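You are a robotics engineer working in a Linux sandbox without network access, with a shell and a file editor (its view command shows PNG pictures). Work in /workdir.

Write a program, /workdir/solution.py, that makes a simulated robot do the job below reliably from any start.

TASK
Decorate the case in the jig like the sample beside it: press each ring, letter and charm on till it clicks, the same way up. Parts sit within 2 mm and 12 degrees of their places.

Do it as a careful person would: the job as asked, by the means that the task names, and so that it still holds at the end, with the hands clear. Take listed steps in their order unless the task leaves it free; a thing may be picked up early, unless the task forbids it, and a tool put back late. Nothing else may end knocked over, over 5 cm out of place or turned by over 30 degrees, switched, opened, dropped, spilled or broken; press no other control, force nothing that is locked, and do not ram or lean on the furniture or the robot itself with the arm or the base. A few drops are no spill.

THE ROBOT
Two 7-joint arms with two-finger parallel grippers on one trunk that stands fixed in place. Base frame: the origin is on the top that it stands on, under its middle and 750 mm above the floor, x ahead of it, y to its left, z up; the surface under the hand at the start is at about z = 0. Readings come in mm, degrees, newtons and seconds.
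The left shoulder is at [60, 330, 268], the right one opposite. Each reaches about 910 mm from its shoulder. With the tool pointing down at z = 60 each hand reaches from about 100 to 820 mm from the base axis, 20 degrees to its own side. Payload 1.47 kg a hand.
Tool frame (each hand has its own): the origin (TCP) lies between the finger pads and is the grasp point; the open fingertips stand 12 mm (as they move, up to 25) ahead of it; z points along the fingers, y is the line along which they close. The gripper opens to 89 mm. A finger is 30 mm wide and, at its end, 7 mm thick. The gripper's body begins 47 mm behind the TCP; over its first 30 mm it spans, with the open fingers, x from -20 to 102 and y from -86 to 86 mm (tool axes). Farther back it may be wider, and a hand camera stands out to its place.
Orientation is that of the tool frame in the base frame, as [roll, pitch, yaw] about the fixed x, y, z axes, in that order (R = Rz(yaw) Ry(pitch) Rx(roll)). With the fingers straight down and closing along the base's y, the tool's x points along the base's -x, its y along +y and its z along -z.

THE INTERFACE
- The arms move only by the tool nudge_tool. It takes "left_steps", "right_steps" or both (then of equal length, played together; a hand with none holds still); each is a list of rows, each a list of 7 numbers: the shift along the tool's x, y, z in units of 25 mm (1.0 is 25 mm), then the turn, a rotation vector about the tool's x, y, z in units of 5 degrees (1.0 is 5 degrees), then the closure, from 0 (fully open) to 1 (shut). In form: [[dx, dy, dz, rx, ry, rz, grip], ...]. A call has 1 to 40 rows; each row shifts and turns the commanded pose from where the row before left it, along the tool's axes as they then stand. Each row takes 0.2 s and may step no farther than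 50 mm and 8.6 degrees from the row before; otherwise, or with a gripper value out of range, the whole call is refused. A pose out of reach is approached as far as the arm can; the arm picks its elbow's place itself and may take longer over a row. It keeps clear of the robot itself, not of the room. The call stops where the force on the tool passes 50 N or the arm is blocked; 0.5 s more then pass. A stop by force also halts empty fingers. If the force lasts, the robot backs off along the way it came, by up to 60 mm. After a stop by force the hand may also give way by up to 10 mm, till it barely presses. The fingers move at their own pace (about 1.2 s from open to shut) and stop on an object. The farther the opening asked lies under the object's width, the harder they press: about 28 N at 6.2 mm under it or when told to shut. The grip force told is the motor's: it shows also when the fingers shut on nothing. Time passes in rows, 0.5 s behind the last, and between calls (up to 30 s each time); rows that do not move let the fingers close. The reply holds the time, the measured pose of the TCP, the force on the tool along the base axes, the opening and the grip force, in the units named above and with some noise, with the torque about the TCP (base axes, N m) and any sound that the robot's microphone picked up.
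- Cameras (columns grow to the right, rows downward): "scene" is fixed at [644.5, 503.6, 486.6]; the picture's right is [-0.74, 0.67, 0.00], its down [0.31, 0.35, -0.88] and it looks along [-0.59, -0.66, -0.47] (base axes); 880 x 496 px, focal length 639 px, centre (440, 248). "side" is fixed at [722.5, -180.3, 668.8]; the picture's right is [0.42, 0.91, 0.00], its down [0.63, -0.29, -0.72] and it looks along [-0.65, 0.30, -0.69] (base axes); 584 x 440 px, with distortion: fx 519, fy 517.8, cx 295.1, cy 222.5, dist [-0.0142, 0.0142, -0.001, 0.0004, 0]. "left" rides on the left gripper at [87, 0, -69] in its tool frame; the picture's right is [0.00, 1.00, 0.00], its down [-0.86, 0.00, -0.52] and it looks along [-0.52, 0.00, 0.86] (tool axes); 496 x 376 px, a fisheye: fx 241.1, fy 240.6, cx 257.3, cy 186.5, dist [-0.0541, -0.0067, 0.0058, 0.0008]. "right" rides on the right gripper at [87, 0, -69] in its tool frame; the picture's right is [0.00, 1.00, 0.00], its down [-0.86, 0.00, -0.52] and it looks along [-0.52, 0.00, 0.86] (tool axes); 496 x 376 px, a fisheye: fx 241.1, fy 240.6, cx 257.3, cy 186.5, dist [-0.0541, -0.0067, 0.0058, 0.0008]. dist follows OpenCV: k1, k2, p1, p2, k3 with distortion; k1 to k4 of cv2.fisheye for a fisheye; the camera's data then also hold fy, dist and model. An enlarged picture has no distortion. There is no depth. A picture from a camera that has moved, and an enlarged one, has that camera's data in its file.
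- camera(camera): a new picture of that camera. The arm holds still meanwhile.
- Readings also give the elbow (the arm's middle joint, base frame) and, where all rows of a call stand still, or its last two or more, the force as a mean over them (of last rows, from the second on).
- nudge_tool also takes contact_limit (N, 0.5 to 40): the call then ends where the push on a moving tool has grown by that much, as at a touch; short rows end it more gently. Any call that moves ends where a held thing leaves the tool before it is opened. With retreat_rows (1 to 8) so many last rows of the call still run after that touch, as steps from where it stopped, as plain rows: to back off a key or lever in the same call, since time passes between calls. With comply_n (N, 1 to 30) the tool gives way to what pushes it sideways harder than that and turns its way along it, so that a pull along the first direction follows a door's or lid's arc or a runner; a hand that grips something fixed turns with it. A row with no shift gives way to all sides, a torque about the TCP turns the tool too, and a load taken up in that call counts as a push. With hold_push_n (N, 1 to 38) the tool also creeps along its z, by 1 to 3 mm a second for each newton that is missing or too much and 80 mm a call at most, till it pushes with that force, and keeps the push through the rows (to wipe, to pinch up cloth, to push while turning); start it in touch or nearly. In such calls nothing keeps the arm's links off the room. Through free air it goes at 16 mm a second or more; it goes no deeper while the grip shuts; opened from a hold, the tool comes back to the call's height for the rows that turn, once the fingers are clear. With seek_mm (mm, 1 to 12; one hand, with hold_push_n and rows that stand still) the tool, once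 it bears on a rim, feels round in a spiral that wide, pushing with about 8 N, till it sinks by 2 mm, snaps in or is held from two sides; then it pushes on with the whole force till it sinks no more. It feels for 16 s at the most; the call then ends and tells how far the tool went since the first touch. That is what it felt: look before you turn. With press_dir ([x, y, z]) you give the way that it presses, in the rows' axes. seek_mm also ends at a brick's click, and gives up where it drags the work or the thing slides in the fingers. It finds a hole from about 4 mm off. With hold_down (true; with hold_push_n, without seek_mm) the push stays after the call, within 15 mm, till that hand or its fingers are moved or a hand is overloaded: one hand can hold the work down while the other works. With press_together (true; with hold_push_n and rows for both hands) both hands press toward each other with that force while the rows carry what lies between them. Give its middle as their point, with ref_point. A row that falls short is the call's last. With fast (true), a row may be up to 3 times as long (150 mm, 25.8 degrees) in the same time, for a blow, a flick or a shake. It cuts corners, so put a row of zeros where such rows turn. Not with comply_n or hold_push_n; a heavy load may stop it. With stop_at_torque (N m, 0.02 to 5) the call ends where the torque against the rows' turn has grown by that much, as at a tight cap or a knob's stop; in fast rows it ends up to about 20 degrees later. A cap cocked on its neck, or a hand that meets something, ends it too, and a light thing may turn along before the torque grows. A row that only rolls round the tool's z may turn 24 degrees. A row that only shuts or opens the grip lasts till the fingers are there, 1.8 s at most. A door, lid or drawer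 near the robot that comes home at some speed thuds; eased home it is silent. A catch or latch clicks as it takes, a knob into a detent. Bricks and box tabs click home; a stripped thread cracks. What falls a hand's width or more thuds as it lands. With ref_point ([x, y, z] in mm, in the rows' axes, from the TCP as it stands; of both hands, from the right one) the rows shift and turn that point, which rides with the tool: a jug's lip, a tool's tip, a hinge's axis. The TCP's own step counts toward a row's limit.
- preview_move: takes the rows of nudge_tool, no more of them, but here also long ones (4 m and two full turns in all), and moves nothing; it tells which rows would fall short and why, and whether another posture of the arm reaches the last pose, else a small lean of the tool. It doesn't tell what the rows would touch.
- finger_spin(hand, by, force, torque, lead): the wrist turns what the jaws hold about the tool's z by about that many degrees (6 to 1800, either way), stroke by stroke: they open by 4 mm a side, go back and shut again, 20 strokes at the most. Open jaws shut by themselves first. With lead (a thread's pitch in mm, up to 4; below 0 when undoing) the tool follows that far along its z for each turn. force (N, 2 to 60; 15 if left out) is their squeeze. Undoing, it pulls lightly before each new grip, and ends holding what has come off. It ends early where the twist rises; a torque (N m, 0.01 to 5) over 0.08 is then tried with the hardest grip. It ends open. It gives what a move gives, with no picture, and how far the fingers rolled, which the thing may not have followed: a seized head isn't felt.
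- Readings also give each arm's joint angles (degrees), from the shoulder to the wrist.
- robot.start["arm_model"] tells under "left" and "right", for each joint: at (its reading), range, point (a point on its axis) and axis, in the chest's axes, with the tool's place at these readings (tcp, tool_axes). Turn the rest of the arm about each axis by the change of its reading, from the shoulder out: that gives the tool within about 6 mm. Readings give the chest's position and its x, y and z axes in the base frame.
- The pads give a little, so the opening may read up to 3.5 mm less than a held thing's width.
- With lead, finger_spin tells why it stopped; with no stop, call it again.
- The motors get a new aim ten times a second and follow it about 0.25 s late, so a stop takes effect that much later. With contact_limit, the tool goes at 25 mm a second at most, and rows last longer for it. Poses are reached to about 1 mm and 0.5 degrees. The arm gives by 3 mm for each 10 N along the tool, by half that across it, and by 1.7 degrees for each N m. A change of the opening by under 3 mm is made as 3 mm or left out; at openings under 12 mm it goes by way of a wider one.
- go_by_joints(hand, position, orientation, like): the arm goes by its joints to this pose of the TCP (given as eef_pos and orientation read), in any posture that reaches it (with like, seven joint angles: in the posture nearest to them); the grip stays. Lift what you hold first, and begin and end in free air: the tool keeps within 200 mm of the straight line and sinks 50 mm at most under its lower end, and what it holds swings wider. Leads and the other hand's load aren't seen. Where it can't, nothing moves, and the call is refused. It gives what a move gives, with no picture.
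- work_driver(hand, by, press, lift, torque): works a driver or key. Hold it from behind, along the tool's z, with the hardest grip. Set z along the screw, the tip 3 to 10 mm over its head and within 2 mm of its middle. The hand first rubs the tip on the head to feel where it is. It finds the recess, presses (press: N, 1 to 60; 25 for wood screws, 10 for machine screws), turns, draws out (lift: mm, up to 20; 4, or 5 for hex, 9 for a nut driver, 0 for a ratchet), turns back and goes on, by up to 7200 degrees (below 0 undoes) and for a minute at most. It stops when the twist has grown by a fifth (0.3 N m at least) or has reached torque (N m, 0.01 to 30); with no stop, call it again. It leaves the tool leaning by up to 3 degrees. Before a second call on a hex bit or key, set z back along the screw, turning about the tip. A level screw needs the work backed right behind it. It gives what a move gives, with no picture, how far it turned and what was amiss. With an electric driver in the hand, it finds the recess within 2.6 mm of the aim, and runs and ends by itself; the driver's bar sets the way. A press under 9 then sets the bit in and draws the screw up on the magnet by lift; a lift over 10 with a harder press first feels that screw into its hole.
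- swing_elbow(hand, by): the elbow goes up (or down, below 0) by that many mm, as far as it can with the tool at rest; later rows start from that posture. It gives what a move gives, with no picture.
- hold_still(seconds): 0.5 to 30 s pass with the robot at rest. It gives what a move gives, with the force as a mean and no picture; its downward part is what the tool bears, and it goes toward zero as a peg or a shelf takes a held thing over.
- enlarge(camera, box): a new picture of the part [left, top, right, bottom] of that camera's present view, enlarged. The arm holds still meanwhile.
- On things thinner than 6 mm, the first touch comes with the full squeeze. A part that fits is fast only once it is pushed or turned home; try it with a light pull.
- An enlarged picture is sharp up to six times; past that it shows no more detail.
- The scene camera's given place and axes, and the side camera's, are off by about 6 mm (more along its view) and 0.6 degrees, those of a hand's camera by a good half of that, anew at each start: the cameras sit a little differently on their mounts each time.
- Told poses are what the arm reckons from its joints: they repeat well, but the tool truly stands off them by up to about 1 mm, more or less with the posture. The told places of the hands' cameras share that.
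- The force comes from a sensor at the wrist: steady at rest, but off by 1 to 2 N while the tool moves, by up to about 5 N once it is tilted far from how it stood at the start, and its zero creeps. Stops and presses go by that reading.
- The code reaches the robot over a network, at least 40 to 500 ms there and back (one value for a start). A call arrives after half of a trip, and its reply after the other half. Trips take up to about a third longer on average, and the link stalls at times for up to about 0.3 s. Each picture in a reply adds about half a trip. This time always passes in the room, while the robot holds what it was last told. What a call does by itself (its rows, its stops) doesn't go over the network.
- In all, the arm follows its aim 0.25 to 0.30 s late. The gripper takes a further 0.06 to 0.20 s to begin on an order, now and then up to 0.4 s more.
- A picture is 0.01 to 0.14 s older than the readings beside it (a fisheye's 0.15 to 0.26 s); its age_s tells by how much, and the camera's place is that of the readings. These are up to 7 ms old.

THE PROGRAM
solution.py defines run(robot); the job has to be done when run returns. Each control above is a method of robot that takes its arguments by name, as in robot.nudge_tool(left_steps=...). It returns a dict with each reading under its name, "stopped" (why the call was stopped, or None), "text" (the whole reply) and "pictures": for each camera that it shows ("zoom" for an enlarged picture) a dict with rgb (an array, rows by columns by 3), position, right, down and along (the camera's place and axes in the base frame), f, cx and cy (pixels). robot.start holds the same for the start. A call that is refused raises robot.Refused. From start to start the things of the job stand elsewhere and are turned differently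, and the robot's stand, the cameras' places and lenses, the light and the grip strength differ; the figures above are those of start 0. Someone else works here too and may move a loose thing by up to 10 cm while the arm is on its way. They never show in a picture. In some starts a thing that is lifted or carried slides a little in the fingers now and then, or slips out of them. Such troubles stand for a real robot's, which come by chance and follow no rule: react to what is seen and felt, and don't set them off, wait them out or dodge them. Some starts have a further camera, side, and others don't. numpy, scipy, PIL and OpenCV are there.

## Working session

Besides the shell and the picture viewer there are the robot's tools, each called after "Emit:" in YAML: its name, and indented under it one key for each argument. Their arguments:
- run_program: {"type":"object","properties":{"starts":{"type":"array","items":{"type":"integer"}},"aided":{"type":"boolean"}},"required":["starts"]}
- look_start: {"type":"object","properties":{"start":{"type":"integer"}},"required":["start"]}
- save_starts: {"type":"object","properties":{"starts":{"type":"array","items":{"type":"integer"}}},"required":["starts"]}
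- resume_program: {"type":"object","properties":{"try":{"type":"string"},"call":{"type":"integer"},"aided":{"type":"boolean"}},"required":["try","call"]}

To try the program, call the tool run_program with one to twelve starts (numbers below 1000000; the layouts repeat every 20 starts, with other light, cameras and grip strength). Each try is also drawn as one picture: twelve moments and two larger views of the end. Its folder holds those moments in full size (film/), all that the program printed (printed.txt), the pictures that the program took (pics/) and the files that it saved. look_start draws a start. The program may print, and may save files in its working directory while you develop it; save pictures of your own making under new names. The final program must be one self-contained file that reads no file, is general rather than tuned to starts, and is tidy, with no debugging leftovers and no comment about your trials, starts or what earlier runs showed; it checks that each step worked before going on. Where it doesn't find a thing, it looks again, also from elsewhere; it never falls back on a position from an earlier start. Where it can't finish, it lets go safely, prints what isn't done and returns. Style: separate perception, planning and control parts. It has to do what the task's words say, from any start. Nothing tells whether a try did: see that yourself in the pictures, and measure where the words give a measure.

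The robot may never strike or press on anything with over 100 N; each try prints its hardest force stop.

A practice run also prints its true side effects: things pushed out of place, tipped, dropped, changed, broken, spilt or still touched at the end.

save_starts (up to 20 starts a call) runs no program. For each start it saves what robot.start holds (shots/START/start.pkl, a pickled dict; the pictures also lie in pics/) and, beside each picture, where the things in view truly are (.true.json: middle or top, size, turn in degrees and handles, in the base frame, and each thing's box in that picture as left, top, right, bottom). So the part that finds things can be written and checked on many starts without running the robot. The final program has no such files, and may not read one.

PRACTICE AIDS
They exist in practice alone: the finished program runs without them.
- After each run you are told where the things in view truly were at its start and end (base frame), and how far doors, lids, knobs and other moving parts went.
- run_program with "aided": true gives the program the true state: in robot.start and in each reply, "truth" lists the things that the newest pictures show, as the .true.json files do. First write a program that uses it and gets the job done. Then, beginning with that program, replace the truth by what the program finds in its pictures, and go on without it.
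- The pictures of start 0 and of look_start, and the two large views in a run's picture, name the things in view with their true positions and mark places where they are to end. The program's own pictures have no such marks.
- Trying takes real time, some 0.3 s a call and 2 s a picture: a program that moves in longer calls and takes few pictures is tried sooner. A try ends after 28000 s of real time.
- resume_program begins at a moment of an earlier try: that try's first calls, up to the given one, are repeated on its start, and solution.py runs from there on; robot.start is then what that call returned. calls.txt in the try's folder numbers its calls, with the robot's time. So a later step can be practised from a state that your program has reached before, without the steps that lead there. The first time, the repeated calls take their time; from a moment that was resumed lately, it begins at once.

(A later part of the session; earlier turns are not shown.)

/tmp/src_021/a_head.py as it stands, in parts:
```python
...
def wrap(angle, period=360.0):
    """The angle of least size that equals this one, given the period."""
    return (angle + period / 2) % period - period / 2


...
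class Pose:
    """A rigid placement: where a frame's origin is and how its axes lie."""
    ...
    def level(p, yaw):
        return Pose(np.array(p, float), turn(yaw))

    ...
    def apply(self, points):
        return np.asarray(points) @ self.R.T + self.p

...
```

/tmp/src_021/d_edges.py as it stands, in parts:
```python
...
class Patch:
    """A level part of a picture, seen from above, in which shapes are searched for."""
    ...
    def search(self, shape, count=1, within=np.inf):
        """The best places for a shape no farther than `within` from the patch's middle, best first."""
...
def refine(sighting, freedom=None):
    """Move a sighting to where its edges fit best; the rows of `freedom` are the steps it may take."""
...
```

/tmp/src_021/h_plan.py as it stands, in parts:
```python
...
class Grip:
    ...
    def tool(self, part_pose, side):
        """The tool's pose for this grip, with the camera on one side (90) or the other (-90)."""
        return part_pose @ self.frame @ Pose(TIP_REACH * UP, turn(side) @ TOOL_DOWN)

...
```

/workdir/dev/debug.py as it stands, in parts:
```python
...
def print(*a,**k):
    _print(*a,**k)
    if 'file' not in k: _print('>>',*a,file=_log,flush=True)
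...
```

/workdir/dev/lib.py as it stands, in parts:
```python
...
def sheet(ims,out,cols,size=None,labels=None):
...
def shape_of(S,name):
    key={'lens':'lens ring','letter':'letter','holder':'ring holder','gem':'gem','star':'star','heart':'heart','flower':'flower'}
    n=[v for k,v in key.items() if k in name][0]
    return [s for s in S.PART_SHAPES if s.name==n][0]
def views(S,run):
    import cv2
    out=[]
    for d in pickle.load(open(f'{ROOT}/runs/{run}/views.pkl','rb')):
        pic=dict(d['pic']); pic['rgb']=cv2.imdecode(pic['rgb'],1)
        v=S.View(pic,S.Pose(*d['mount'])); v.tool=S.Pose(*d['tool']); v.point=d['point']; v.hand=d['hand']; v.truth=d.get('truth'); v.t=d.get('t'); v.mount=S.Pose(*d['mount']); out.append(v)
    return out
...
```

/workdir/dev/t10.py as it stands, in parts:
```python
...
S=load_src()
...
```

```bash
cd /workdir && for r in runs/016_* runs/021_*; do echo "### $r"; awk '/^== /{p=($0 ~ /gem/)} p' $r/log.txt | cut -c1-190; done 2>/dev/null | head -220; cat dev/data.py
```

```text
### runs/016_start1
== the gem at (32, -17) mm from the case's middle likeness 0.97 t 754
    stud [350.33 -55.73  29.7 ] view 159
    part [370.3   94.81  33.33] (array([0.3 , 0.11, 0.22]), np.float64(-0.3)) [('gem charm', [371.0, 95.0, 30.0], -90.0, 0)]
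    held [ 0.21  0.   17.94] seen off [-0.27 -0.3 ] at [370.51  94.97  33.56] [('gem charm', [371.0, 95.0, 30.0], -90.0, 0)] view 162
PICK the gem at (32, -17) mm from the case's middle left yaw 165 dir 75 off 0 part [370.6   94.92  33.56] -0.3 view 162 t768 F [-0.4, 0.2, 0.0] w 16.8 CLICK
    held [ 0.21  0.   17.94] seen off [ 0.62 -0.43] at [351.51 -53.63  56.36] [('gem charm', [352.0, -53.0, 53.0], -90.0, 0)] view 163
    touch 3.06 err [ 0.27 -0.44] t775 F [-0.7, 0.2, 0.5] w 16.8 
    touch 1.76 err [-0.02 -0.53] t778 F [-0.2, 0.4, 0.9] w 16.8 
    press 16 [0.2 0.3 0. ] t780 F [-0.2, -0.1, 1.8] w 16.8 
    press 24 [ 0.3  0.  -2. ] t783 F [-0.3, 0.2, 0.6] w 16.8 CLICK
>> cpu 114 views 164
### runs/016_start14
== the gem at (34, -17) mm from the case's middle likeness -0.55 t 2529
    stud [351.63  -5.58  30.4 ] view 647
    part [215.61   3.61  10.74] None []
>> Setback with the gem at (34, -17) mm from the case's middle: the part is no longer where it was
RECOVER [215.2   3.7  74.8] t2546 F [-0.7, -0.5, -0.3] w 25.2 CLICK view 650
inspect right [215.   4.  30.] t 2555.6 view 653 ['gem[215.2   3.5  11.1]']
== the gem at (34, -17) mm from the case's middle likeness -0.54 t 2556
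    stud [351.74  -5.77  30.4 ] view 653
    part [215.21   3.49  11.05] None []
>> Setback with the gem at (34, -17) mm from the case's middle: the part is no longer where it was
RECOVER [215.4   3.8  74.7] t2565 F [-0.5, -0.6, -0.2] w 25.2 CLICK view 656
inspect right [215.   4.  30.] t 2574.5 view 659 ['gem[215.3   3.4  10.5]']
== the gem at (34, -17) mm from the case's middle likeness -0.55 t 2574
    stud [351.63  -5.62  30.4 ] view 659
    part [215.3    3.45  10.49] None []
>> Setback with the gem at (34, -17) mm from the case's middle: the part is no longer where it was
RECOVER [215.2   3.7  75.3] t2584 F [-0.5, -0.6, -0.1] w 25.2 CLICK view 662
inspect right [215.   4.  30.] t 2593.2 view 665 ['gem[215.4   3.6  10.9]']
== the gem at (34, -17) mm from the case's middle likeness -0.55 t 2593
    stud [351.46  -5.71  30.4 ] view 665
    part [215.45   3.59  10.95] None []
>> Setback with the gem at (34, -17) mm from the case's middle: the part is no longer where it was
RECOVER [215.5   3.3  75.1] t2603 F [-0.1, -0.7, -0.1] w 25.2 CLICK view 668
inspect right [216.   3.  30.] t 2611.7 view 671 ['gem[215.4   3.2   9.4]']
### runs/016_start2
== the gem at (31, -16) mm from the case's middle likeness 0.99 t 744
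    stud [ 350.06 -205.74   30.1 ] view 159
    part [370.03 -54.29  34.22] (array([-0.08, -0.34, -0.44]), np.float64(-0.0)) [('gem charm', [371.0, -55.0, 30.0], -90.0, 0)]
    held [-0.08  0.   18.32] seen off [-0.17 -0.04] at [370.04 -54.52  33.88] [('gem charm', [371.0, -55.0, 30.0], -90.0, 0)] view 162
PICK the gem at (31, -16) mm from the case's middle right yaw 165 dir 75 off 0 part [369.94 -54.63  33.78] -0.0 view 162 t764 F [-0.5, -0.7, 0.3] w 16.8 CLICK
    held [-0.08  0.   18.32] seen off [ 0.13 -0.31] at [ 350.46 -203.09   56.58] [('gem charm', [352.0, -203.0, 53.0], -90.0, 0)] view 163
    touch 2.88 err [0.27 0.06] t770 F [0.0, -0.3, 0.5] w 16.8 
    touch 1.48 err [0.37 0.16] t774 F [-0.3, -0.6, 0.5] w 16.8 
    press 16 [ 0.5  0.1 -0.1] t775 F [-0.8, -0.7, 1.7] w 16.8 
    press 24 [0. 0. 0.] t777 F [-1.5, -0.9, 3.2] w 16.8 
    press 32 [-0.4  0.  -0.9] t780 F [-1.6, -1.1, 3.7] w 16.8 CLICK
>> cpu 113 views 164
### runs/016_start4
== the gem at (25, -17) mm from the case's middle likeness -0.81 t 1451
    stud [ 301.42 -155.76   30.4 ] view 366
    part [ 164.86 -148.04   12.66] None []
>> Setback with the gem at (25, -17) mm from the case's middle: the part is no longer where it was
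RECOVER [ 165.5 -148.4   75.3] t1467 F [-0.2, -1.2, -0.2] w 25.2 CLICK view 369
inspect left [ 166. -148.   30.] t 1481.8 view 375 ['gem[ 165.2 -147.4   10.6]', 'None[ 168. -131.   30.]']
== the gem at (25, -17) mm from the case's middle likeness -0.82 t 1482
    stud [ 301.57 -155.79   30.4 ] view 375
    part [ 165.21 -147.36   10.62] None []
>> Setback with the gem at (25, -17) mm from the case's middle: the part is no longer where it was
RECOVER [ 165.8 -146.7   75.5] t1492 F [0.0, -1.1, -0.1] w 25.2 CLICK view 378
inspect left [ 166. -147.   30.] t 1513.2 view 384 ['gem[ 165.1 -147.3   10.4]', 'None[ 164. -128.   30.]']
== the gem at (25, -17) mm from the case's middle likeness -0.84 t 1513
    stud [ 301.36 -155.87   30.4 ] view 384
    part [ 165.12 -147.27   10.43] None []
>> Setback with the gem at (25, -17) mm from the case's middle: the part is no longer where it was
RECOVER [ 164.8 -147.2   74.2] t1523 F [0.0, -1.2, -0.4] w 25.2 CLICK view 387
== the gem at (25, -17) mm from the case's middle likeness 0.98 t 1523
    stud [ 301.17 -155.99   30.4 ] view 387
    part [320.91  -5.51  34.34] (array([-0.27, -0.23,  0.22]), np.float64(-0.1)) [('gem charm', [321.0, -5.0, 30.0], -90.0, 0)]
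    held [-0.47  0.   18.54] seen off [-0.03  0.22] at [320.92  -5.66  34.56] [('gem charm', [321.0, -5.0, 30.0], -90.0, 0)] view 390
PICK the gem at (25, -17) mm from the case's middle left yaw 105 dir 15 off 0 part [320.64  -5.74  34.56] -0.1 view 390 t1539 F [0.0, -0.9, -0.6] w 16.7 CLICK
    held [-0.47  0.   18.54] seen off [0.51 0.44] at [ 303.61 -156.13   56.26] [('gem charm', [304.0, -156.0, 52.0], -90.0, 0)] view 391
    touch 3.36 err [ 0.8  -0.54] t1546 F [0.2, -1.1, 0.2] w 16.7 
    touch 2.16 err [ 0.51 -0.25] t1549 F [0.2, -0.9, 0.2] w 16.7 
    press 16 [ 0.  -0.5 -0.1] t1551 F [-0.2, -0.6, 1.3] w 16.7 
    press 24 [-0.1 -0.5  0. ] t1554 F [-0.6, -0.2, 2.3] w 16.7 
    press 32 [ 0.2  0.9 -1.5] t1557 F [-1.3, 0.1, 2.6] w 16.7 CLICK
>> cpu 375 views 392
### runs/016_start5
== the gem at (27, -13) mm from the case's middle likeness 0.99 t 769
    stud [351.74 -56.22  30.2 ] view 159
    part [370.94  94.34  34.38] (array([ 0.24,  0.63, -0.71]), np.float64(-0.1)) [('gem charm', [371.0, 95.0, 30.0], -90.0, 0)]
    held [ 0.03  0.   18.54] seen off [-0.15  0.07] at [371.1   94.7   33.76] [('gem charm', [371.0, 95.0, 30.0], -90.0, 0)] view 162
PICK the gem at (27, -13) mm from the case's middle left yaw 165 dir 75 off 0 part [371.18  94.97  33.66] -0.1 view 162 t783 F [-0.2, -0.5, -0.3] w 16.8 CLICK
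    held [ 0.03  0.   18.54] seen off [ 0.55 -0.26] at [352.   -53.7   55.86] [('gem charm', [352.0, -54.0, 52.0], -90.0, 0)] view 163
    touch 2.76 err [ 0.29 -0.2 ] t790 F [-0.1, -0.4, 0.4] w 16.8 
    touch 1.36 err [0.19 0.21] t794 F [-0.2, -0.6, 0.5] w 16.8 
    press 16 [-0.4 -0.5 -1. ] t796 F [-0.6, -0.3, -0.5] w 16.8 CLICK
>> cpu 108 views 164
### runs/016_start7
== the gem at (-8, -23) mm from the case's middle likeness -0.65 t 643
    stud [ 267.73 -165.32   30.9 ] view 132
    part [321.83  -5.64  34.66] (array([-0.29,  0.66, -0.77]), np.float64(-0.3)) [('gem charm', [321.0, -5.0, 30.0], -90.0, 0)]
    held [-6.94 -0.   18.65] seen off [-1.13 -0.36] at [321.62  -4.92  32.89] [('gem charm', [321.0, -5.0, 30.0], -90.0, 0)] view 135
PICK the gem at (-8, -23) mm from the case's middle left yaw 75 dir 165 off 7 part [321.54  -4.98  33.89] -0.3 view 135 t660 F [0.6, -1.0, 1.1] w 16.7 CLICK
    held [-6.94 -0.   18.65] seen off [-1.02 -0.27] at [ 264.7  -165.99   56.57] [('gem charm', [265.0, -166.0, 54.0], -75.0, 0)] view 136
    touch 0.85 err [ 0.52 -1.16] t668 F [0.5, -0.7, 1.3] w 16.7 
    touch 0.55 err [ 0.32 -0.74] t672 F [0.3, -1.2, 0.7] w 16.7 
    touch 0.95 err [ 0.32 -1.04] t676 F [0.5, -0.9, 0.9] w 16.7 
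    touch 0.55 err [ 0.02 -0.85] t680 F [0.3, -0.7, 1.1] w 16.7 
    touch -1.55 err [ 0.42 -0.95] t685 F [0.3, -0.5, 1.4] w 16.7 
    press 16 [ 0.2 -0.3  0. ] t687 F [0.6, 0.0, 2.0] w 16.7 
    press 24 [ 0.  -0.5  0. ] t690 F [0.4, -0.6, 2.1] w 16.7 
    press 32 [0.  0.1 0. ] t693 F [0.1, 0.5, 3.0] w 16.7 
    press 40 [ 0.1 -0.1  0. ] t696 F [-0.1, 0.0, 2.3] w 16.7 
    press 24 [ 0.4 -0.2  0. ] t707 F [0.6, 0.0, 3.2] w 0.0 
    press 32 [ 0.2 -0.7  0. ] t710 F [0.7, -0.6, 3.2] w 0.0 
    press 40 [ 0.1 -0.3  0. ] t714 F [0.5, -1.5, 3.5] w 0.0 
>> Setback with the gem at (-8, -23) mm from the case's middle: the part didn't click
RECOVER [ 268.4 -166.3   74.8] t716 F [0.8, -0.5, 0.4] w 0.0  view 137
inspect left [ 268. -166.   31.] t 735.5 view 149 ['gem[ 266.8 -165.9   39.2]', 'None[ 315. -115.   31.]', 'None[ 336. -116.   31.]', 'None[ 293. -115.   31.]']
== the gem at (-8, -23) mm from the case's middle likeness -0.67 t 736
    part [ 266.84 -165.9    39.23] (array([-0.22,  0.05, -0.26]), np.float64(14.1)) [('gem charm', [267.0, -165.0, 35.0], -76.0, 0), ('yellow letter tile', [267.0, -147.0, 34.0], -1.0, 0)]
    held [-7.24  0.   18.42] seen off [ 0.37 -0.01] at [ 266.68 -165.73   38.89] [('gem charm', [267.0, -165.0, 34.0], -76.0, 0)] view 151
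PICK the gem at (-8, -23) mm from the case's middle left yaw 89 dir 165 off 7 part [ 266.62 -165.86   38.98] 14.1 view 151 t754 F [0.7, -1.2, 0.6] w 16.7 
    stud [ 266.98 -165.6    30.9 ] view 152
    held [-7.24  0.   18.42] seen off [0.34 0.08] at [ 264.75 -166.06   56.88] [('gem charm', [265.0, -165.0, 52.0], -75.0, 0)] view 153
    touch 2.88 err [ 0.08 -0.68] t764 F [0.7, -1.1, 1.3] w 16.7 
    touch 0.08 err [ 0.38 -0.56] t769 F [1.2, -0.4, 1.0] w 16.7 
    press 16 [ 0.1 -0.1  0. ] t771 F [0.7, -0.3, 1.1] w 16.7 
    press 24 [ 0.1 -0.2  0. ] t773 F [0.9, -0.9, 0.9] w 16.7 
    press 32 [-0.1 -0.1  0. ] t776 F [0.2, 0.0, 1.8] w 16.7 
    press 40 [ 0.1  0.  -0.4] t780 F [0.8, -0.6, 1.1] w 16.7 
    press 24 [ 0.4 -0.5  0. ] t791 F [1.1, -0.5, 1.9] w 0.0 
    press 32 [ 0.1 -0.2  0. ] t794 F [0.6, -0.5, 2.7] w 0.0 
    press 40 [-0.2  0.   0. ] t798 F [0.4, -0.2, 3.7] w 0.0 
>> Setback with the gem at (-8, -23) mm from the case's middle: the part didn't click
RECOVER [ 267.  -166.    74.3] t800 F [1.0, -1.0, 0.2] w 27.9  view 154
inspect left [ 267. -166.   31.] t 820.0 view 166 ['gem[ 267.6 -166.2   38.5]', 'None[ 337. -116.   31.]', 'None[ 295. -116.   31.]', 'None[ 316. -116.   31.]']
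== the gem at (-8, -23) mm from the case's middle likeness -0.67 t 820
    part [ 267.61 -166.21   38.46] (array([-0.36,  0.04,  0.44]), np.float64(14.7)) [('gem charm', [267.0, -166.0, 35.0], -76.0, 0), ('yellow letter tile', [268.0, -148.0, 34.0], -1.0, 0)]
    held [-6.73  0.   18.3 ] seen off [0.21 0.05] at [ 267.67 -166.17   39.  ] [('gem charm', [267.0, -166.0, 34.0], -76.0, 0)] view 168
PICK the gem at (-8, -23) mm from the case's middle left yaw 90 dir 165 off 7 part [ 267.25 -166.17   38.9 ] 14.7 view 168 t838 F [0.5, -0.8, 0.4] w 16.7 
    stud [ 267.66 -166.01   30.9 ] view 169
    held [-6.73  0.   18.3 ] seen off [0.05 0.2 ] at [ 265.27 -166.17   56.9 ] [('gem charm', [265.0, -166.0, 52.0], -76.0, 0)] view 170
    touch 2.90 err [ 0.3  -0.79] t850 F [0.8, -0.6, 0.6] w 16.7 
    touch 0.00 err [ 0.5  -0.26] t854 F [0.4, -0.7, 0.8] w 16.7 
    press 16 [ 0.  -0.1  0. ] t856 F [0.8, -0.3, 1.0] w 16.7 
    press 24 [-0.1  0.1  0. ] t859 F [0.1, 0.1, 1.9] w 16.7 
    press 32 [-0.1 -0.3 -0.1] t862 F [0.9, -0.3, 1.6] w 16.7 
    press 40 [-0.2  0.1 -0.3] t865 F [0.5, -0.2, 1.7] w 16.7 
    press 24 [ 0.2 -0.4 -0.1] t876 F [0.8, -0.3, 2.2] w 0.0 
    press 32 [ 0.1 -0.1  0. ] t879 F [0.8, 0.0, 3.2] w 0.0 
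    press 40 [-0.1  0.   0.1] t882 F [0.9, -0.1, 2.8] w 0.0 
>> Setback with the gem at (-8, -23) mm from the case's middle: the part didn't click
RECOVER [ 267.8 -166.8   74.5] t884 F [0.6, -0.7, 0.7] w 0.0  view 171
inspect left [ 268. -167.   31.] t 902.8 view 183 ['gem[ 268.  -166.2   39. ]', 'None[ 337. -116.   31.]', 'None[ 295. -116.   31.]', 'None[ 316. -116.   31.]']
== the gem at (-8, -23) mm from the case's middle likeness -0.67 t 903
    part [ 267.98 -166.24   39.05] (array([-0.47,  0.19, -0.54]), np.float64(13.7)) [('gem charm', [267.0, -166.0, 35.0], -76.0, 0), ('yellow letter tile', [268.0, -148.0, 34.0], -1.0, 0)]
    held [-6.92  0.   18.3 ] seen off [-0.05 -0.02] at [ 267.17 -166.05   38.51] [('gem charm', [267.0, -166.0, 34.0], -77.0, 0)] view 185
PICK the gem at (-8, -23) mm from the case's middle left yaw 89 dir 165 off 7 part [ 267.52 -166.06   38.51] 13.7 view 185 t920 F [1.0, -0.4, 0.5] w 16.7 
    stud [ 267.1  -166.41   30.9 ] view 186
    held [-6.92  0.   18.3 ] seen off [ 0.33 -0.24] at [ 263.87 -166.44   57.17] [('gem charm', [264.0, -166.0, 53.0], -76.0, 0)] view 187
    touch 2.80 err [ 0.46 -0.19] t931 F [0.9, -0.4, 1.0] w 16.7 
    touch 0.10 err [0.36 0.03] t936 F [1.2, -0.4, 0.8] w 16.7 
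    press 16 [ 0.1 -0.1  0. ] t938 F [0.9, -0.1, 1.2] w 16.7 
    press 24 [ 0.1 -0.2 -0.1] t940 F [0.5, -0.3, 1.2] w 16.7 
    press 32 [-0.1 -0.2 -0.1] t943 F [0.5, 0.1, 1.4] w 16.7 
    press 40 [0.1 0.  0.1] t947 F [0.5, 0.7, 1.6] w 16.7 
    press 24 [ 0.4 -0.4  0. ] t958 F [1.3, -0.6, 1.1] w 0.0 
    press 32 [ 0.  -0.1  0. ] t961 F [0.8, 0.4, 3.1] w 0.0 
    press 40 [-0.1 -0.2  0.2] t964 F [0.7, 0.6, 3.7] w 0.0 
>> Setback with the gem at (-8, -23) mm from the case's middle: the part didn't click
RECOVER [ 267.4 -166.7   74.7] t966 F [1.2, -0.4, 0.4] w 0.0  view 188
inspect left [ 267. -167.   31.] t 984.0 view 200 ['gem[ 267.8 -166.5   39.5]', 'None[ 316. -117.   31.]', 'None[ 337. -117.   31.]', 'None[ 295. -117.   31.]']
== the gem at (26, -14) mm from the case's middle likeness 0.99 t 2025
    stud [ 301.92 -157.07   30.9 ] view 414
    part [ 268.17 -166.26   39.93] (array([-0.43, -0.26, -1.65]), np.float64(10.2)) [('gem charm', [268.0, -166.0, 35.0], -110.0, 0), ('yellow letter tile', [268.0, -148.0, 34.0], -1.0, 0)]
>> Setback with the gem at (26, -14) mm from the case's middle: the fingers met something
RECOVER [ 267.9 -166.9   63.2] t2047 F [1.4, -0.9, 0.4] w 25.3 CLICK view 417
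inspect left [ 268. -167.   31.] t 2062.0 view 423 ['gem[ 268.  -166.5   38.2]', 'None[ 279. -118.   31.]']
== the gem at (26, -14) mm from the case's middle likeness 0.99 t 2062
    stud [ 301.93 -157.13   30.9 ] view 423
    part [ 268.02 -166.49   38.25] (array([-0.16,  0.25, -0.47]), np.float64(10.4)) [('gem charm', [268.0, -166.0, 35.0], -110.0, 0), ('yellow letter tile', [268.0, -148.0, 34.0], -1.0, 0)]
>> Setback with the gem at (26, -14) mm from the case's middle: the fingers met something
RECOVER [ 268.9 -166.2   63. ] t2077 F [1.8, -1.0, 0.4] w 25.3 CLICK view 426
inspect left [ 269. -166.   31.] t 2085.8 view 429 ['gem[ 268.  -166.6   39.1]']
== the gem at (26, -14) mm from the case's middle likeness 0.99 t 2086
    stud [ 301.65 -157.18   30.9 ] view 429
    part [ 267.99 -166.61   39.07] (array([-0.17,  0.17, -0.61]), np.float64(10.4)) [('gem charm', [268.0, -166.0, 35.0], -110.0, 0), ('yellow letter tile', [268.0, -148.0, 34.0], -1.0, 0)]
>> Setback with the gem at (26, -14) mm from the case's middle: the fingers met something
RECOVER [ 268.4 -166.4   63. ] t2100 F [1.5, -0.6, 0.5] w 25.3 CLICK view 432
inspect left [ 268. -166.   31.] t 2116.1 view 438 ['gem[ 268.1 -166.4   36.9]', 'None[ 280. -118.   31.]']
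== the gem at (26, -14) mm from the case's middle likeness 0.98 t 2116
    stud [ 301.87 -157.42   30.9 ] view 438
    part [ 268.11 -166.4    36.93] (array([-0.23, -0.16,  1.58]), np.float64(10.4)) [('gem charm', [268.0, -166.0, 35.0], -110.0, 0), ('yellow letter tile', [268.0, -148.0, 34.0], -1.0, 0)]
>> Setback with the gem at (26, -14) mm from the case's middle: the fingers met something
RECOVER [ 268.5 -166.5   63.2] t2131 F [1.6, -0.8, 0.3] w 25.3 CLICK view 441
inspect left [ 268. -166.   31.] t 2146.7 view 447 ['gem[ 267.9 -166.8   38.1]', 'None[ 280. -119.   31.]']
>> cpu 416 views 447
### runs/021_start10
== the gem at (29, -17) mm from the case's middle likeness 0.70 1.00 t 946
  parked left [-30. -40.   3. 140.   2.  81. -28.]
    stud [ 350.77 -156.45   30.  ] view 163
    part [371.1   -5.22  33.45] (array([-0.07,  0.09,  0.51]), np.float64(0.1)) [('gem charm', [371.0, -5.0, 30.0], -90.0, 0)]
    held [-0.47  0.   18.64] seen off [0.35 0.18] at [370.89  -4.54  34.16] [('gem charm', [371.0, -5.0, 30.0], -90.0, 0)] view 166
PICK the gem at (29, -17) mm from the case's middle right yaw -165 dir 105 off 0 part [371.03  -5.13  33.96] 0.1 view 166 t970 F [0.3, 0.0, -0.3] w 16.8 CLICK
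    held [-0.47  0.   18.64] seen off [ 1.09 -0.03] at [ 349.7  -153.47   56.36] [('gem charm', [350.0, -153.0, 51.0], -88.0, 0)] view 167
    touch 4.36 err [0.68 0.13] t978 F [0.4, -0.2, 0.3] w 16.8 
    touch 2.96 err [0.28 0.53] t983 F [0.4, -0.2, 0.7] w 16.8 
    press 16 [ 0.4 -0.3 -1.3] t985 F [-0.1, -0.6, 1.2] w 16.8 CLICK
inspect right [ 321. -139.   30.] t 999.5 view 198 ['lens ring[ 343.6 -115.9   37.1]0.97', 'lens ring[ 364.5 -116.    36.9]0.98', 'lens ring[ 385.3 -116.1   37.3]0.97', 'letter[ 288.8 -137.9
RECOVER [ 277.6 -197.3  194.7] t1000 F [0.3, -0.1, -0.1] w 20.4 CLICK view 198
  parked right [ 18. -49. -30. 138. -22.  86.  -1.]
>> 15 of 15 parts are on.
>> cpu 115 views 198
### runs/021_start11
== the gem at (21, -19) mm from the case's middle likeness 0.40 1.00 t 953
    stud [ 303.   -157.28   30.7 ] view 169
    part [323.08  -6.75  34.5 ] (array([-0.23,  0.56,  0.1 ]), np.float64(-0.4)) [('gem charm', [322.0, -5.0, 30.0], -90.0, 0)]
    held [-0.08  0.   18.7 ] seen off [-0.3 -0.3] at [322.72  -6.58  34.5 ] [('gem charm', [322.0, -6.0, 30.0], -90.0, 0)] view 172
PICK the gem at (21, -19) mm from the case's middle left yaw 165 dir 75 off 0 part [322.85  -6.19  34.6 ] -0.4 view 172 t970 F [0.1, -0.1, 0.0] w 16.8 CLICK
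    held [-0.08  0.   18.7 ] seen off [-0.21 -0.03] at [ 303.42 -154.38   56.1 ] [('gem charm', [303.0, -154.0, 52.0], -90.0, 0)] view 173
    touch 1.80 err [-0.69 -1.41] t978 F [0.3, -1.1, -0.2] w 16.8 
    touch 1.60 err [ 0.02 -0.1 ] t982 F [0.0, -0.2, 0.9] w 16.8 
    touch 1.80 err [-0.78 -0.4 ] t986 F [-0.4, -0.1, 0.8] w 16.8 
    touch 1.50 err [-0.18 -0.51] t990 F [-0.3, -0.3, 1.1] w 16.8 
    touch 1.70 err [ 0.32 -0.81] t995 F [0.0, 0.2, 1.0] w 16.8 
import sys; sys.path.insert(0,'dev')
from t10 import *
POSTS={'heart':(-100,-129),'star':(-100,-81),'letterG':(-50,-129),'letterD':(-50,-81),'letterO':(0,-129),'flower':(0,-81),'letterY':(50,-129),'lens1':(50,-81),
 'letterO2':(-100,133),'lens2':(-50,83),'holder':(-50,133),'letterA':(0,83),'lens3':(0,133),'letterD2':(50,83),'gem':(50,133)}
RUNS=['013_start0','015_start3','016_start1','016_start2','016_start4','016_start5','016_start7','016_start14']
def dataset(run,maxview=150):
    """(kind,name,true top point,views)"""
    V=views(S,run)[:maxview]; st=int(run.split('start')[1]); jig=np.array(JIG[st]); sm=jig+(0,-207)
    out=[]
    for p,vs in groups(V,25,len(V)).items():
        if len(vs)<2: continue
        p=np.array(p)
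        n=min(STUDS,key=lambda k:np.hypot(*(sm+STUDS[k]-p[:2])))
        m=min(POSTS,key=lambda k:np.hypot(*(jig+POSTS[k]-p[:2])))
        if np.hypot(*(sm+STUDS[n]-p[:2]))<7: out.append(('sample',n,np.array([*(sm+STUDS[n]),16+shape_of(S,n).height]),vs))
        elif np.hypot(*(jig+POSTS[m]-p[:2]))<7:
            near=min(v.camera.p[2] for v in vs)<200
            out.append(('pick' if near else 'loose',m,np.array([*(jig+POSTS[m]),26+shape_of(S,m).height]),vs))
        else: out.append(('other','none',p,vs))
    return out
```

```bash
cd /workdir && for r in runs/021_start{11,14,4,6,7,8,9}; do echo "### $r"; awk '/^== /{p=($0 ~ /gem/)} p' $r/log.txt | grep -v "^inspect\|parked\|RECOVER\|>>" | cut -c1-170; done 2>/dev/null
```

```text
### runs/021_start11
== the gem at (21, -19) mm from the case's middle likeness 0.40 1.00 t 953
    stud [ 303.   -157.28   30.7 ] view 169
    part [323.08  -6.75  34.5 ] (array([-0.23,  0.56,  0.1 ]), np.float64(-0.4)) [('gem charm', [322.0, -5.0, 30.0], -90.0, 0)]
    held [-0.08  0.   18.7 ] seen off [-0.3 -0.3] at [322.72  -6.58  34.5 ] [('gem charm', [322.0, -6.0, 30.0], -90.0, 0)] view 172
PICK the gem at (21, -19) mm from the case's middle left yaw 165 dir 75 off 0 part [322.85  -6.19  34.6 ] -0.4 view 172 t970 F [0.1, -0.1, 0.0] w 16.8 CLICK
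    held [-0.08  0.   18.7 ] seen off [-0.21 -0.03] at [ 303.42 -154.38   56.1 ] [('gem charm', [303.0, -154.0, 52.0], -90.0, 0)] view 173
    touch 1.80 err [-0.69 -1.41] t978 F [0.3, -1.1, -0.2] w 16.8 
    touch 1.60 err [ 0.02 -0.1 ] t982 F [0.0, -0.2, 0.9] w 16.8 
    touch 1.80 err [-0.78 -0.4 ] t986 F [-0.4, -0.1, 0.8] w 16.8 
    touch 1.50 err [-0.18 -0.51] t990 F [-0.3, -0.3, 1.1] w 16.8 
    touch 1.70 err [ 0.32 -0.81] t995 F [0.0, 0.2, 1.0] w 16.8 
    touch 1.80 err [ 0.52 -0.3 ] t999 F [0.1, -0.2, 0.8] w 16.8 
    touch 3.10 err [-0.28 -0.49] t1003 F [0.1, -0.1, 0.5] w 16.8 
    touch 1.70 err [-0.28 -0.51] t1007 F [-0.1, -0.3, 0.7] w 16.8 
    press 16 [ 0.3 -0.7 -0.3] t1009 F [-0.2, 0.3, 1.9] w 16.8 
    press 24 [-0.4  0.5 -0.8] t1012 F [-0.1, -0.9, 1.3] w 16.8 CLICK
### runs/021_start14
== the gem at (34, -17) mm from the case's middle likeness 0.27 1.00 t 858
    stud [351.49  -5.81  30.2 ] view 159
    part [371.   144.94  34.2 ] (array([ 0.09, -0.09, -0.36]), np.float64(-0.1)) [('gem charm', [371.0, 145.0, 30.0], -90.0, 0)]
    held [ 0.21  0.   18.46] seen off [-0.43 -0.08] at [371.15 144.7   33.84] [('gem charm', [371.0, 145.0, 30.0], -90.0, 0)] view 162
PICK the gem at (34, -17) mm from the case's middle left yaw 165 dir 75 off 0 part [371.09 144.85  33.84] -0.1 view 162 t875 F [1.0, 0.9, 0.3] w 16.8 CLICK
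    held [ 0.21  0.   18.46] seen off [-0.12 -0.22] at [351.21  -3.83  56.54] [('gem charm', [351.0, -3.0, 53.0], -89.0, 1)] view 163
    touch 2.84 err [0.23 0.14] t882 F [1.0, 0.9, 0.7] w 16.8 
    touch 1.44 err [ 0.11 -0.14] t886 F [1.0, 0.8, 1.1] w 16.8 
    press 16 [-0.3  0.2 -1. ] t888 F [0.5, 0.8, -0.2] w 16.8 CLICK
### runs/021_start4
== the gem at (25, -17) mm from the case's middle likeness 0.51 1.00 t 788
    stud [ 300.53 -156.4    30.1 ] view 161
    part [320.62  -5.45  34.44] (array([ 0.45,  0.2 , -0.07]), np.float64(-0.0)) [('gem charm', [321.0, -5.0, 30.0], -90.0, 0)]
    held [ 0.03  0.   18.24] seen off [0.16 0.09] at [321.05  -5.25  34.36] [('gem charm', [321.0, -5.0, 30.0], -90.0, 0)] view 164
PICK the gem at (25, -17) mm from the case's middle left yaw 165 dir 75 off 0 part [321.07  -5.25  34.36] -0.0 view 164 t801 F [-0.4, -0.3, -0.1] w 16.7 CLICK
    held [ 0.03  0.   18.24] seen off [ 0.33 -0.04] at [ 301.03 -153.88   55.86] [('gem charm', [301.0, -154.0, 51.0], -90.0, 0)] view 165
    touch 3.56 err [ 0.3  -0.52] t807 F [-0.5, -0.2, 0.6] w 16.7 
    touch 2.16 err [ 0.3  -0.31] t811 F [-0.3, -0.1, 0.7] w 16.7 
    press 16 [ 0.  -0.3  0. ] t813 F [-0.8, 0.0, 1.6] w 16.7 
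    press 24 [0.3 0.  0. ] t816 F [-0.9, 0.4, 2.2] w 16.7 
    press 32 [ 0.5  0.3 -1.2] t818 F [-0.8, -0.1, 0.9] w 16.7 CLICK
### runs/021_start6
== the gem at (29, -18) mm from the case's middle likeness 0.58 1.00 t 845
    stud [ 301.3  -156.86   30.3 ] view 164
    part [320.72  -5.78  34.5 ] (array([0.31, 0.22, 0.1 ]), np.float64(-0.2)) [('gem charm', [321.0, -5.0, 30.0], -90.0, 0)]
    held [-0.27  0.   18.69] seen off [0.1 0. ] at [320.78  -6.1   34.61] [('gem charm', [321.0, -6.0, 30.0], -90.0, 0)] view 167
PICK the gem at (29, -18) mm from the case's middle left yaw 165 dir 75 off 0 part [321.03  -5.56  34.61] -0.2 view 167 t861 F [0.1, 0.3, -0.3] w 16.7 CLICK
    held [-0.27  0.   18.69] seen off [0.45 0.1 ] at [ 301.66 -154.27   56.01] [('gem charm', [302.0, -154.0, 51.0], -92.0, 0)] view 168
    touch 2.21 err [-0.28 -1.17] t868 F [-0.7, -0.1, 0.6] w 16.7 
    touch 3.81 err [ 0.24 -0.37] t871 F [0.1, 0.5, -0.3] w 16.7 
    touch 2.31 err [-0.48 -1.17] t876 F [-0.8, 0.0, 0.8] w 16.7 
    press 16 [ 0.2 -0.3 -0.1] t878 F [-1.3, 0.8, 2.1] w 16.7 
    press 24 [-0.3  0.1 -1.4] t880 F [-2.2, -0.3, 1.2] w 16.7 CLICK
### runs/021_start7
== the gem at (26, -14) mm from the case's middle likeness 0.36 1.00 t 802
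    stud [ 301.69 -157.03   30.7 ] view 161
    part [321.57  -5.69  33.6 ] (array([-0.85,  0.41, -0.39]), np.float64(0.0)) [('gem charm', [321.0, -5.0, 30.0], -90.0, 0)]
    held [ 0.09  0.   18.28] seen off [ 0.15 -0.13] at [320.45  -5.65  33.32] [('gem charm', [321.0, -5.0, 30.0], -90.0, 0)] view 164
PICK the gem at (26, -14) mm from the case's middle left yaw 165 dir 75 off 0 part [320.72  -5.28  33.22] 0.0 view 164 t818 F [0.9, -0.4, 0.7] w 16.7 CLICK
    held [ 0.09  0.   18.28] seen off [-0.    0.28] at [ 301.85 -154.95   56.32] [('gem charm', [303.0, -155.0, 53.0], -90.0, 0)] view 165
    touch 1.52 err [ 0.3 -0.4] t826 F [0.6, -0.4, 1.3] w 16.7 
    touch 1.32 err [ 0.1  -0.49] t830 F [0.6, -0.4, 1.1] w 16.7 
    touch 1.82 err [-0.3  -0.09] t834 F [0.7, -0.1, 0.9] w 16.7 
    touch 1.42 err [ 0.3 -1.1] t838 F [0.3, -0.4, 1.1] w 16.7 
    touch 1.52 err [ 0.1 -0.7] t842 F [0.7, -0.3, 1.3] w 16.7 
    touch 1.62 err [ 0.6  -0.09] t846 F [0.8, 0.1, 1.1] w 16.7 
    touch 1.92 err [0.5  0.82] t850 F [1.2, 0.3, 1.1] w 16.7 
    touch 2.62 err [ 0.5  -0.88] t854 F [1.1, -0.4, 0.5] w 16.7 
    touch 1.32 err [ 0.4  -0.49] t858 F [0.8, -0.6, 1.1] w 16.7 
    press 16 [ 0.3 -0.1  0. ] t860 F [0.5, -0.3, 2.1] w 16.7 
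    press 24 [0.  0.1 0. ] t863 F [-0.2, 0.0, 2.8] w 16.7 
    press 32 [-0.3  0.3 -1.1] t866 F [0.4, 0.2, 0.7] w 16.7 CLICK
### runs/021_start8
== the gem at (32, -16) mm from the case's middle likeness 0.32 1.00 t 733
    stud [352.3  -56.18  30.3 ] view 154
    part [371.6   94.75  34.42] (array([ 0.18, -0.22,  0.3 ]), np.float64(-0.1)) [('gem charm', [372.0, 95.0, 30.0], -90.0, 0)]
    held [ 0.06  0.   18.38] seen off [0.3  0.52] at [371.78  94.53  34.72] [('gem charm', [371.0, 95.0, 30.0], -90.0, 0)] view 157
PICK the gem at (32, -16) mm from the case's middle left yaw 105 dir 15 off 0 part [371.77  94.53  34.72] -0.1 view 157 t748 F [-0.4, 0.6, -0.2] w 16.8 CLICK
    held [ 0.06  0.   18.38] seen off [0.11 0.02] at [354.95 -55.17  56.02] [('gem charm', [354.0, -55.0, 52.0], -90.0, 0)] view 158
    touch 3.52 err [ 0.11 -0.08] t755 F [-0.3, 0.6, 0.5] w 16.8 
    touch 1.92 err [-0.19 -0.67] t759 F [-0.3, 0.4, 0.9] w 16.8 
    press 16 [ 0.  -0.2  0. ] t761 F [-0.5, 1.2, 1.6] w 16.8 
    press 24 [-0.1  0.3 -1.1] t763 F [-0.7, 1.5, 2.0] w 16.8 CLICK
### runs/021_start9
== the gem at (30, -15) mm from the case's middle likeness 0.56 1.00 t 891
    stud [351.73  -5.6   29.9 ] view 163
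    part [371.16 145.31  34.05] (array([-0.19,  0.06, -0.78]), np.float64(0.1)) [('gem charm', [371.0, 145.0, 30.0], -90.0, 0)]
    held [-0.26  0.   18.22] seen off [0.13 0.17] at [371.02 145.77  33.28] [('gem charm', [372.0, 146.0, 30.0], -91.0, 0)] view 166
PICK the gem at (30, -15) mm from the case's middle left yaw 165 dir 75 off 0 part [370.96 145.37  33.28] 0.1 view 166 t908 F [0.3, -0.3, 0.3] w 16.9 CLICK
    held [-0.26  0.   18.22] seen off [-0.14 -0.03] at [352.92  -2.93  55.38] [('gem charm', [353.0, -3.0, 52.0], -91.0, 0)] view 167
    touch 2.48 err [0.62 0.46] t915 F [0.1, 0.4, 0.7] w 16.9 
    touch 1.88 err [0.12 0.07] t920 F [0.0, -0.2, 0.6] w 16.9 
    touch 2.68 err [-1.08  0.07] t923 F [-2.6, -0.2, 0.1] w 16.9 
    touch 1.38 err [0.22 0.17] t928 F [-0.1, 0.2, 0.7] w 16.9 
    press 16 [ 0.  -0.3 -0.4] t930 F [-0.2, 0.3, 1.7] w 16.9 
    press 24 [ 0.4 -0.7 -1.2] t932 F [-0.5, 0.4, 2.7] w 16.9 
    press 32 [-0.1  0.1 -0.1] t935 F [-0.9, -0.3, 3.4] w 16.9 
    press 24 [-0.3 -0.6 -1.3] t945 F [0.3, 0.0, 0.2] w 0.0 CLICK
```

```bash
cd /workdir && cat > dev/t17.py <<'EOF'
from data import *
import re
ims=[];labs=[]
for run in ['021_start7','021_start10','021_start11']:
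    V=views(S,run); name=''
    for l in open(f'runs/{run}/log.txt'):
        if l.startswith('=='): name=l
        m=re.search(r'held \[(.*?)\] seen off .* view (\d+)',l)
        if m and ('gem' in name or 'holder' in name or 'star' in name):
            ims.append(V[int(m[2])].rgb); labs.append(f'{run} {m[2]}')
sheet(ims[:20],'/tmp/held.png',5,330,labs[:20])
EOF
python3 dev/t17.py
```

```text
(no output)
```

View /tmp/held.png

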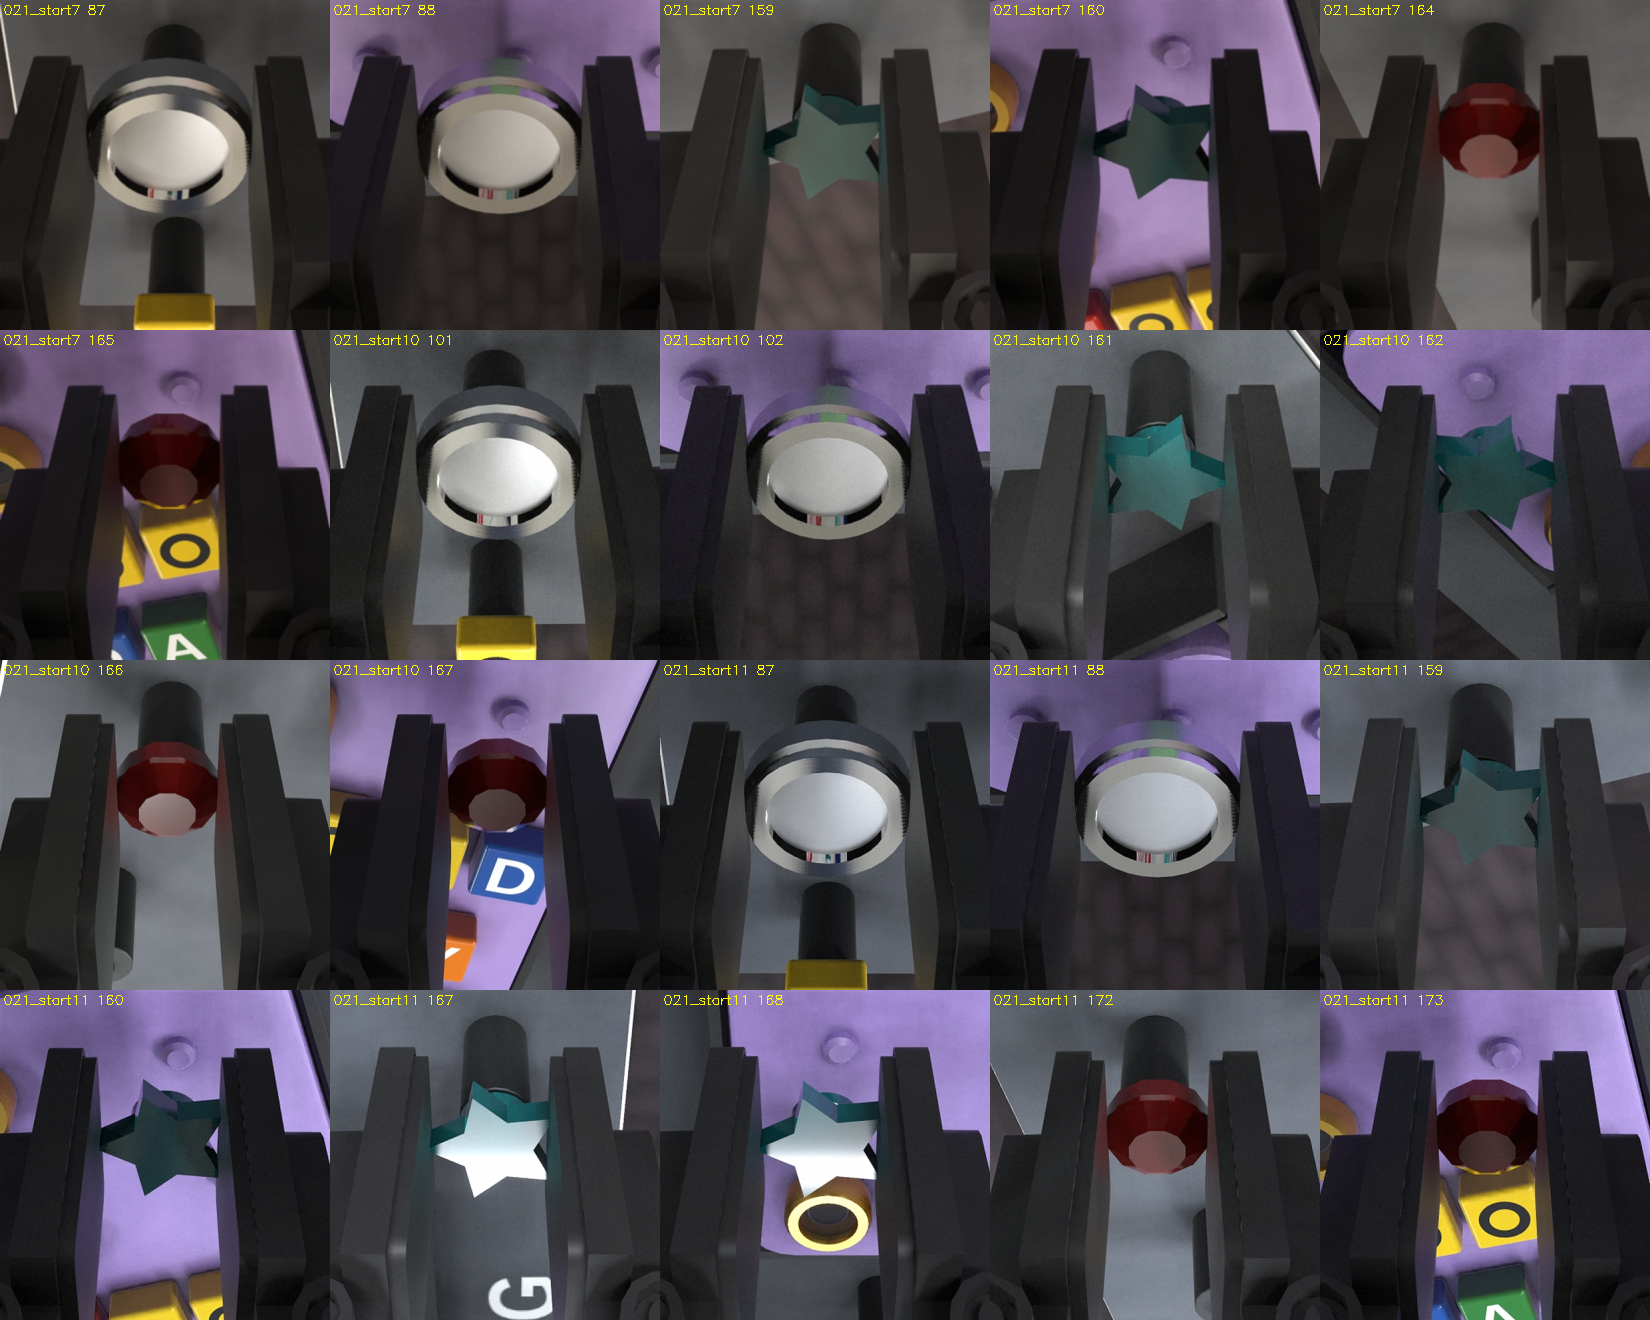

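```bash
cd /workdir && cat > dev/t18.py <<'EOF'
from data import *
import re, glob
from dataclasses import replace
def fit_twist(view, shape, pose):
    half=shape.radius+14
    rough=S.Patch(view,pose,(half,half),4.0).search(shape,within=5)[0]
    fine=S.refine(rough)
    return S.wrap(fine.pose.yaw-pose.yaw,shape.period), fine.score, S.wrap(rough.pose.yaw-pose.yaw,shape.period)
for run in sorted(glob.glob('runs/021_*'))+['runs/016_start7','runs/016_start1','runs/016_start2','runs/016_start5']:
    run=run[5:]
    V=views(S,run); name=''
    for l in open(f'runs/{run}/log.txt'):
        if l.startswith('=='): name=l
        m=re.search(r"held \[(.*?)\] seen off .*\], (-?\d+\.\d), \d+\).* view (\d+)",l)
        if m and ('gem' in name or 'flower' in name) :
            v=V[int(m[3])]; sh=shape_of(S,name.split(' at ')[0])
            pose=S.Pose.level(v.tool.apply(np.array(m[1].split(),float)),0)
            print(run,m[3],sh.name,float(m[2])+90,np.round(fit_twist(v,sh,pose),2))
EOF
python3 dev/t18.py | sort -k3,3 -s
```

```text
021_start10 106 flower 0.0 [-0.19  0.62  0.  ]
021_start10 107 flower 0.0 [-0.47  0.55  0.  ]
021_start11 92 flower 0.0 [-0.46  0.58  0.  ]
021_start11 93 flower 0.0 [-0.77  0.48  0.  ]
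021_start14 102 flower 0.0 [-0.29  0.55  0.  ]
021_start14 103 flower 0.0 [-0.44  0.52  0.  ]
021_start4 92 flower 0.0 [-0.38  0.53  0.  ]
021_start4 93 flower 0.0 [-0.23  0.49  0.  ]
021_start6 99 flower 0.0 [-0.15  0.61  0.  ]
021_start6 100 flower 0.0 [-0.36  0.53  0.  ]
021_start7 92 flower 0.0 [-0.04  0.57  0.  ]
021_start7 93 flower 0.0 [-0.01  0.46  0.  ]
021_start8 102 flower 0.0 [0.01 0.53 0.  ]
021_start8 103 flower 0.0 [-0.33  0.44  0.  ]
021_start9 99 flower 0.0 [-0.32  0.54  0.  ]
021_start9 100 flower 0.0 [-0.75  0.48  0.  ]
016_start7 92 flower 0.0 [-0.27  0.58  0.  ]
016_start7 93 flower 0.0 [-0.34  0.47  0.  ]
016_start1 102 flower 0.0 [-0.47  0.53  0.  ]
016_start1 103 flower 0.0 [-0.52  0.46  0.  ]
016_start2 102 flower 0.0 [-0.31  0.52  0.  ]
016_start2 103 flower 0.0 [-0.3   0.42  0.  ]
016_start5 97 flower 0.0 [0.08 0.52 0.  ]
016_start5 98 flower 0.0 [0.15 0.45 0.  ]
021_start10 166 gem 0.0 [-0.08  0.77  0.  ]
021_start10 167 gem 2.0 [0.01 0.67 0.  ]
021_start11 172 gem 0.0 [-1.    0.77  0.  ]
021_start11 173 gem 0.0 [0.98 0.74 0.  ]
021_start14 162 gem 0.0 [-0.31  0.83  0.  ]
021_start14 163 gem 1.0 [1.29 0.73 0.  ]
021_start4 164 gem 0.0 [0.13 0.75 0.  ]
021_start4 165 gem 0.0 [3.39 0.71 0.  ]
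021_start6 167 gem 0.0 [0.11 0.79 0.  ]
021_start6 168 gem -2.0 [-1.35  0.8   0.  ]
021_start7 164 gem 0.0 [-0.23  0.81  0.  ]
021_start7 165 gem 0.0 [-0.05  0.75  0.  ]
021_start8 157 gem 0.0 [-0.23  0.83  0.  ]
021_start8 158 gem 0.0 [0.04 0.86 0.  ]
021_start9 166 gem -1.0 [0.12 0.81 0.  ]
021_start9 167 gem -1.0 [-0.26  0.79  0.  ]
016_start7 135 gem 0.0 [0.03 0.82 0.  ]
016_start7 136 gem 15.0 [-14.42   0.79 -12.  ]
016_start7 151 gem 14.0 [-14.59   0.73 -12.  ]
016_start7 153 gem 15.0 [-11.55   0.69 -12.  ]
016_start7 168 gem 14.0 [-14.42   0.73  12.  ]
016_start7 170 gem 14.0 [-12.29   0.7  -12.  ]
016_start7 185 gem 13.0 [14.91  0.76 12.  ]
016_start7 187 gem 14.0 [-11.96   0.69 -12.  ]
016_start1 162 gem 0.0 [0.39 0.82 0.  ]
016_start1 163 gem 0.0 [0.59 0.67 0.  ]
016_start2 162 gem 0.0 [-0.06  0.76  0.  ]
016_start2 163 gem 0.0 [-0.68  0.73  0.  ]
016_start5 162 gem 0.0 [-0.91  0.79  0.  ]
016_start5 163 gem 0.0 [1.11 0.73 0.  ]
```

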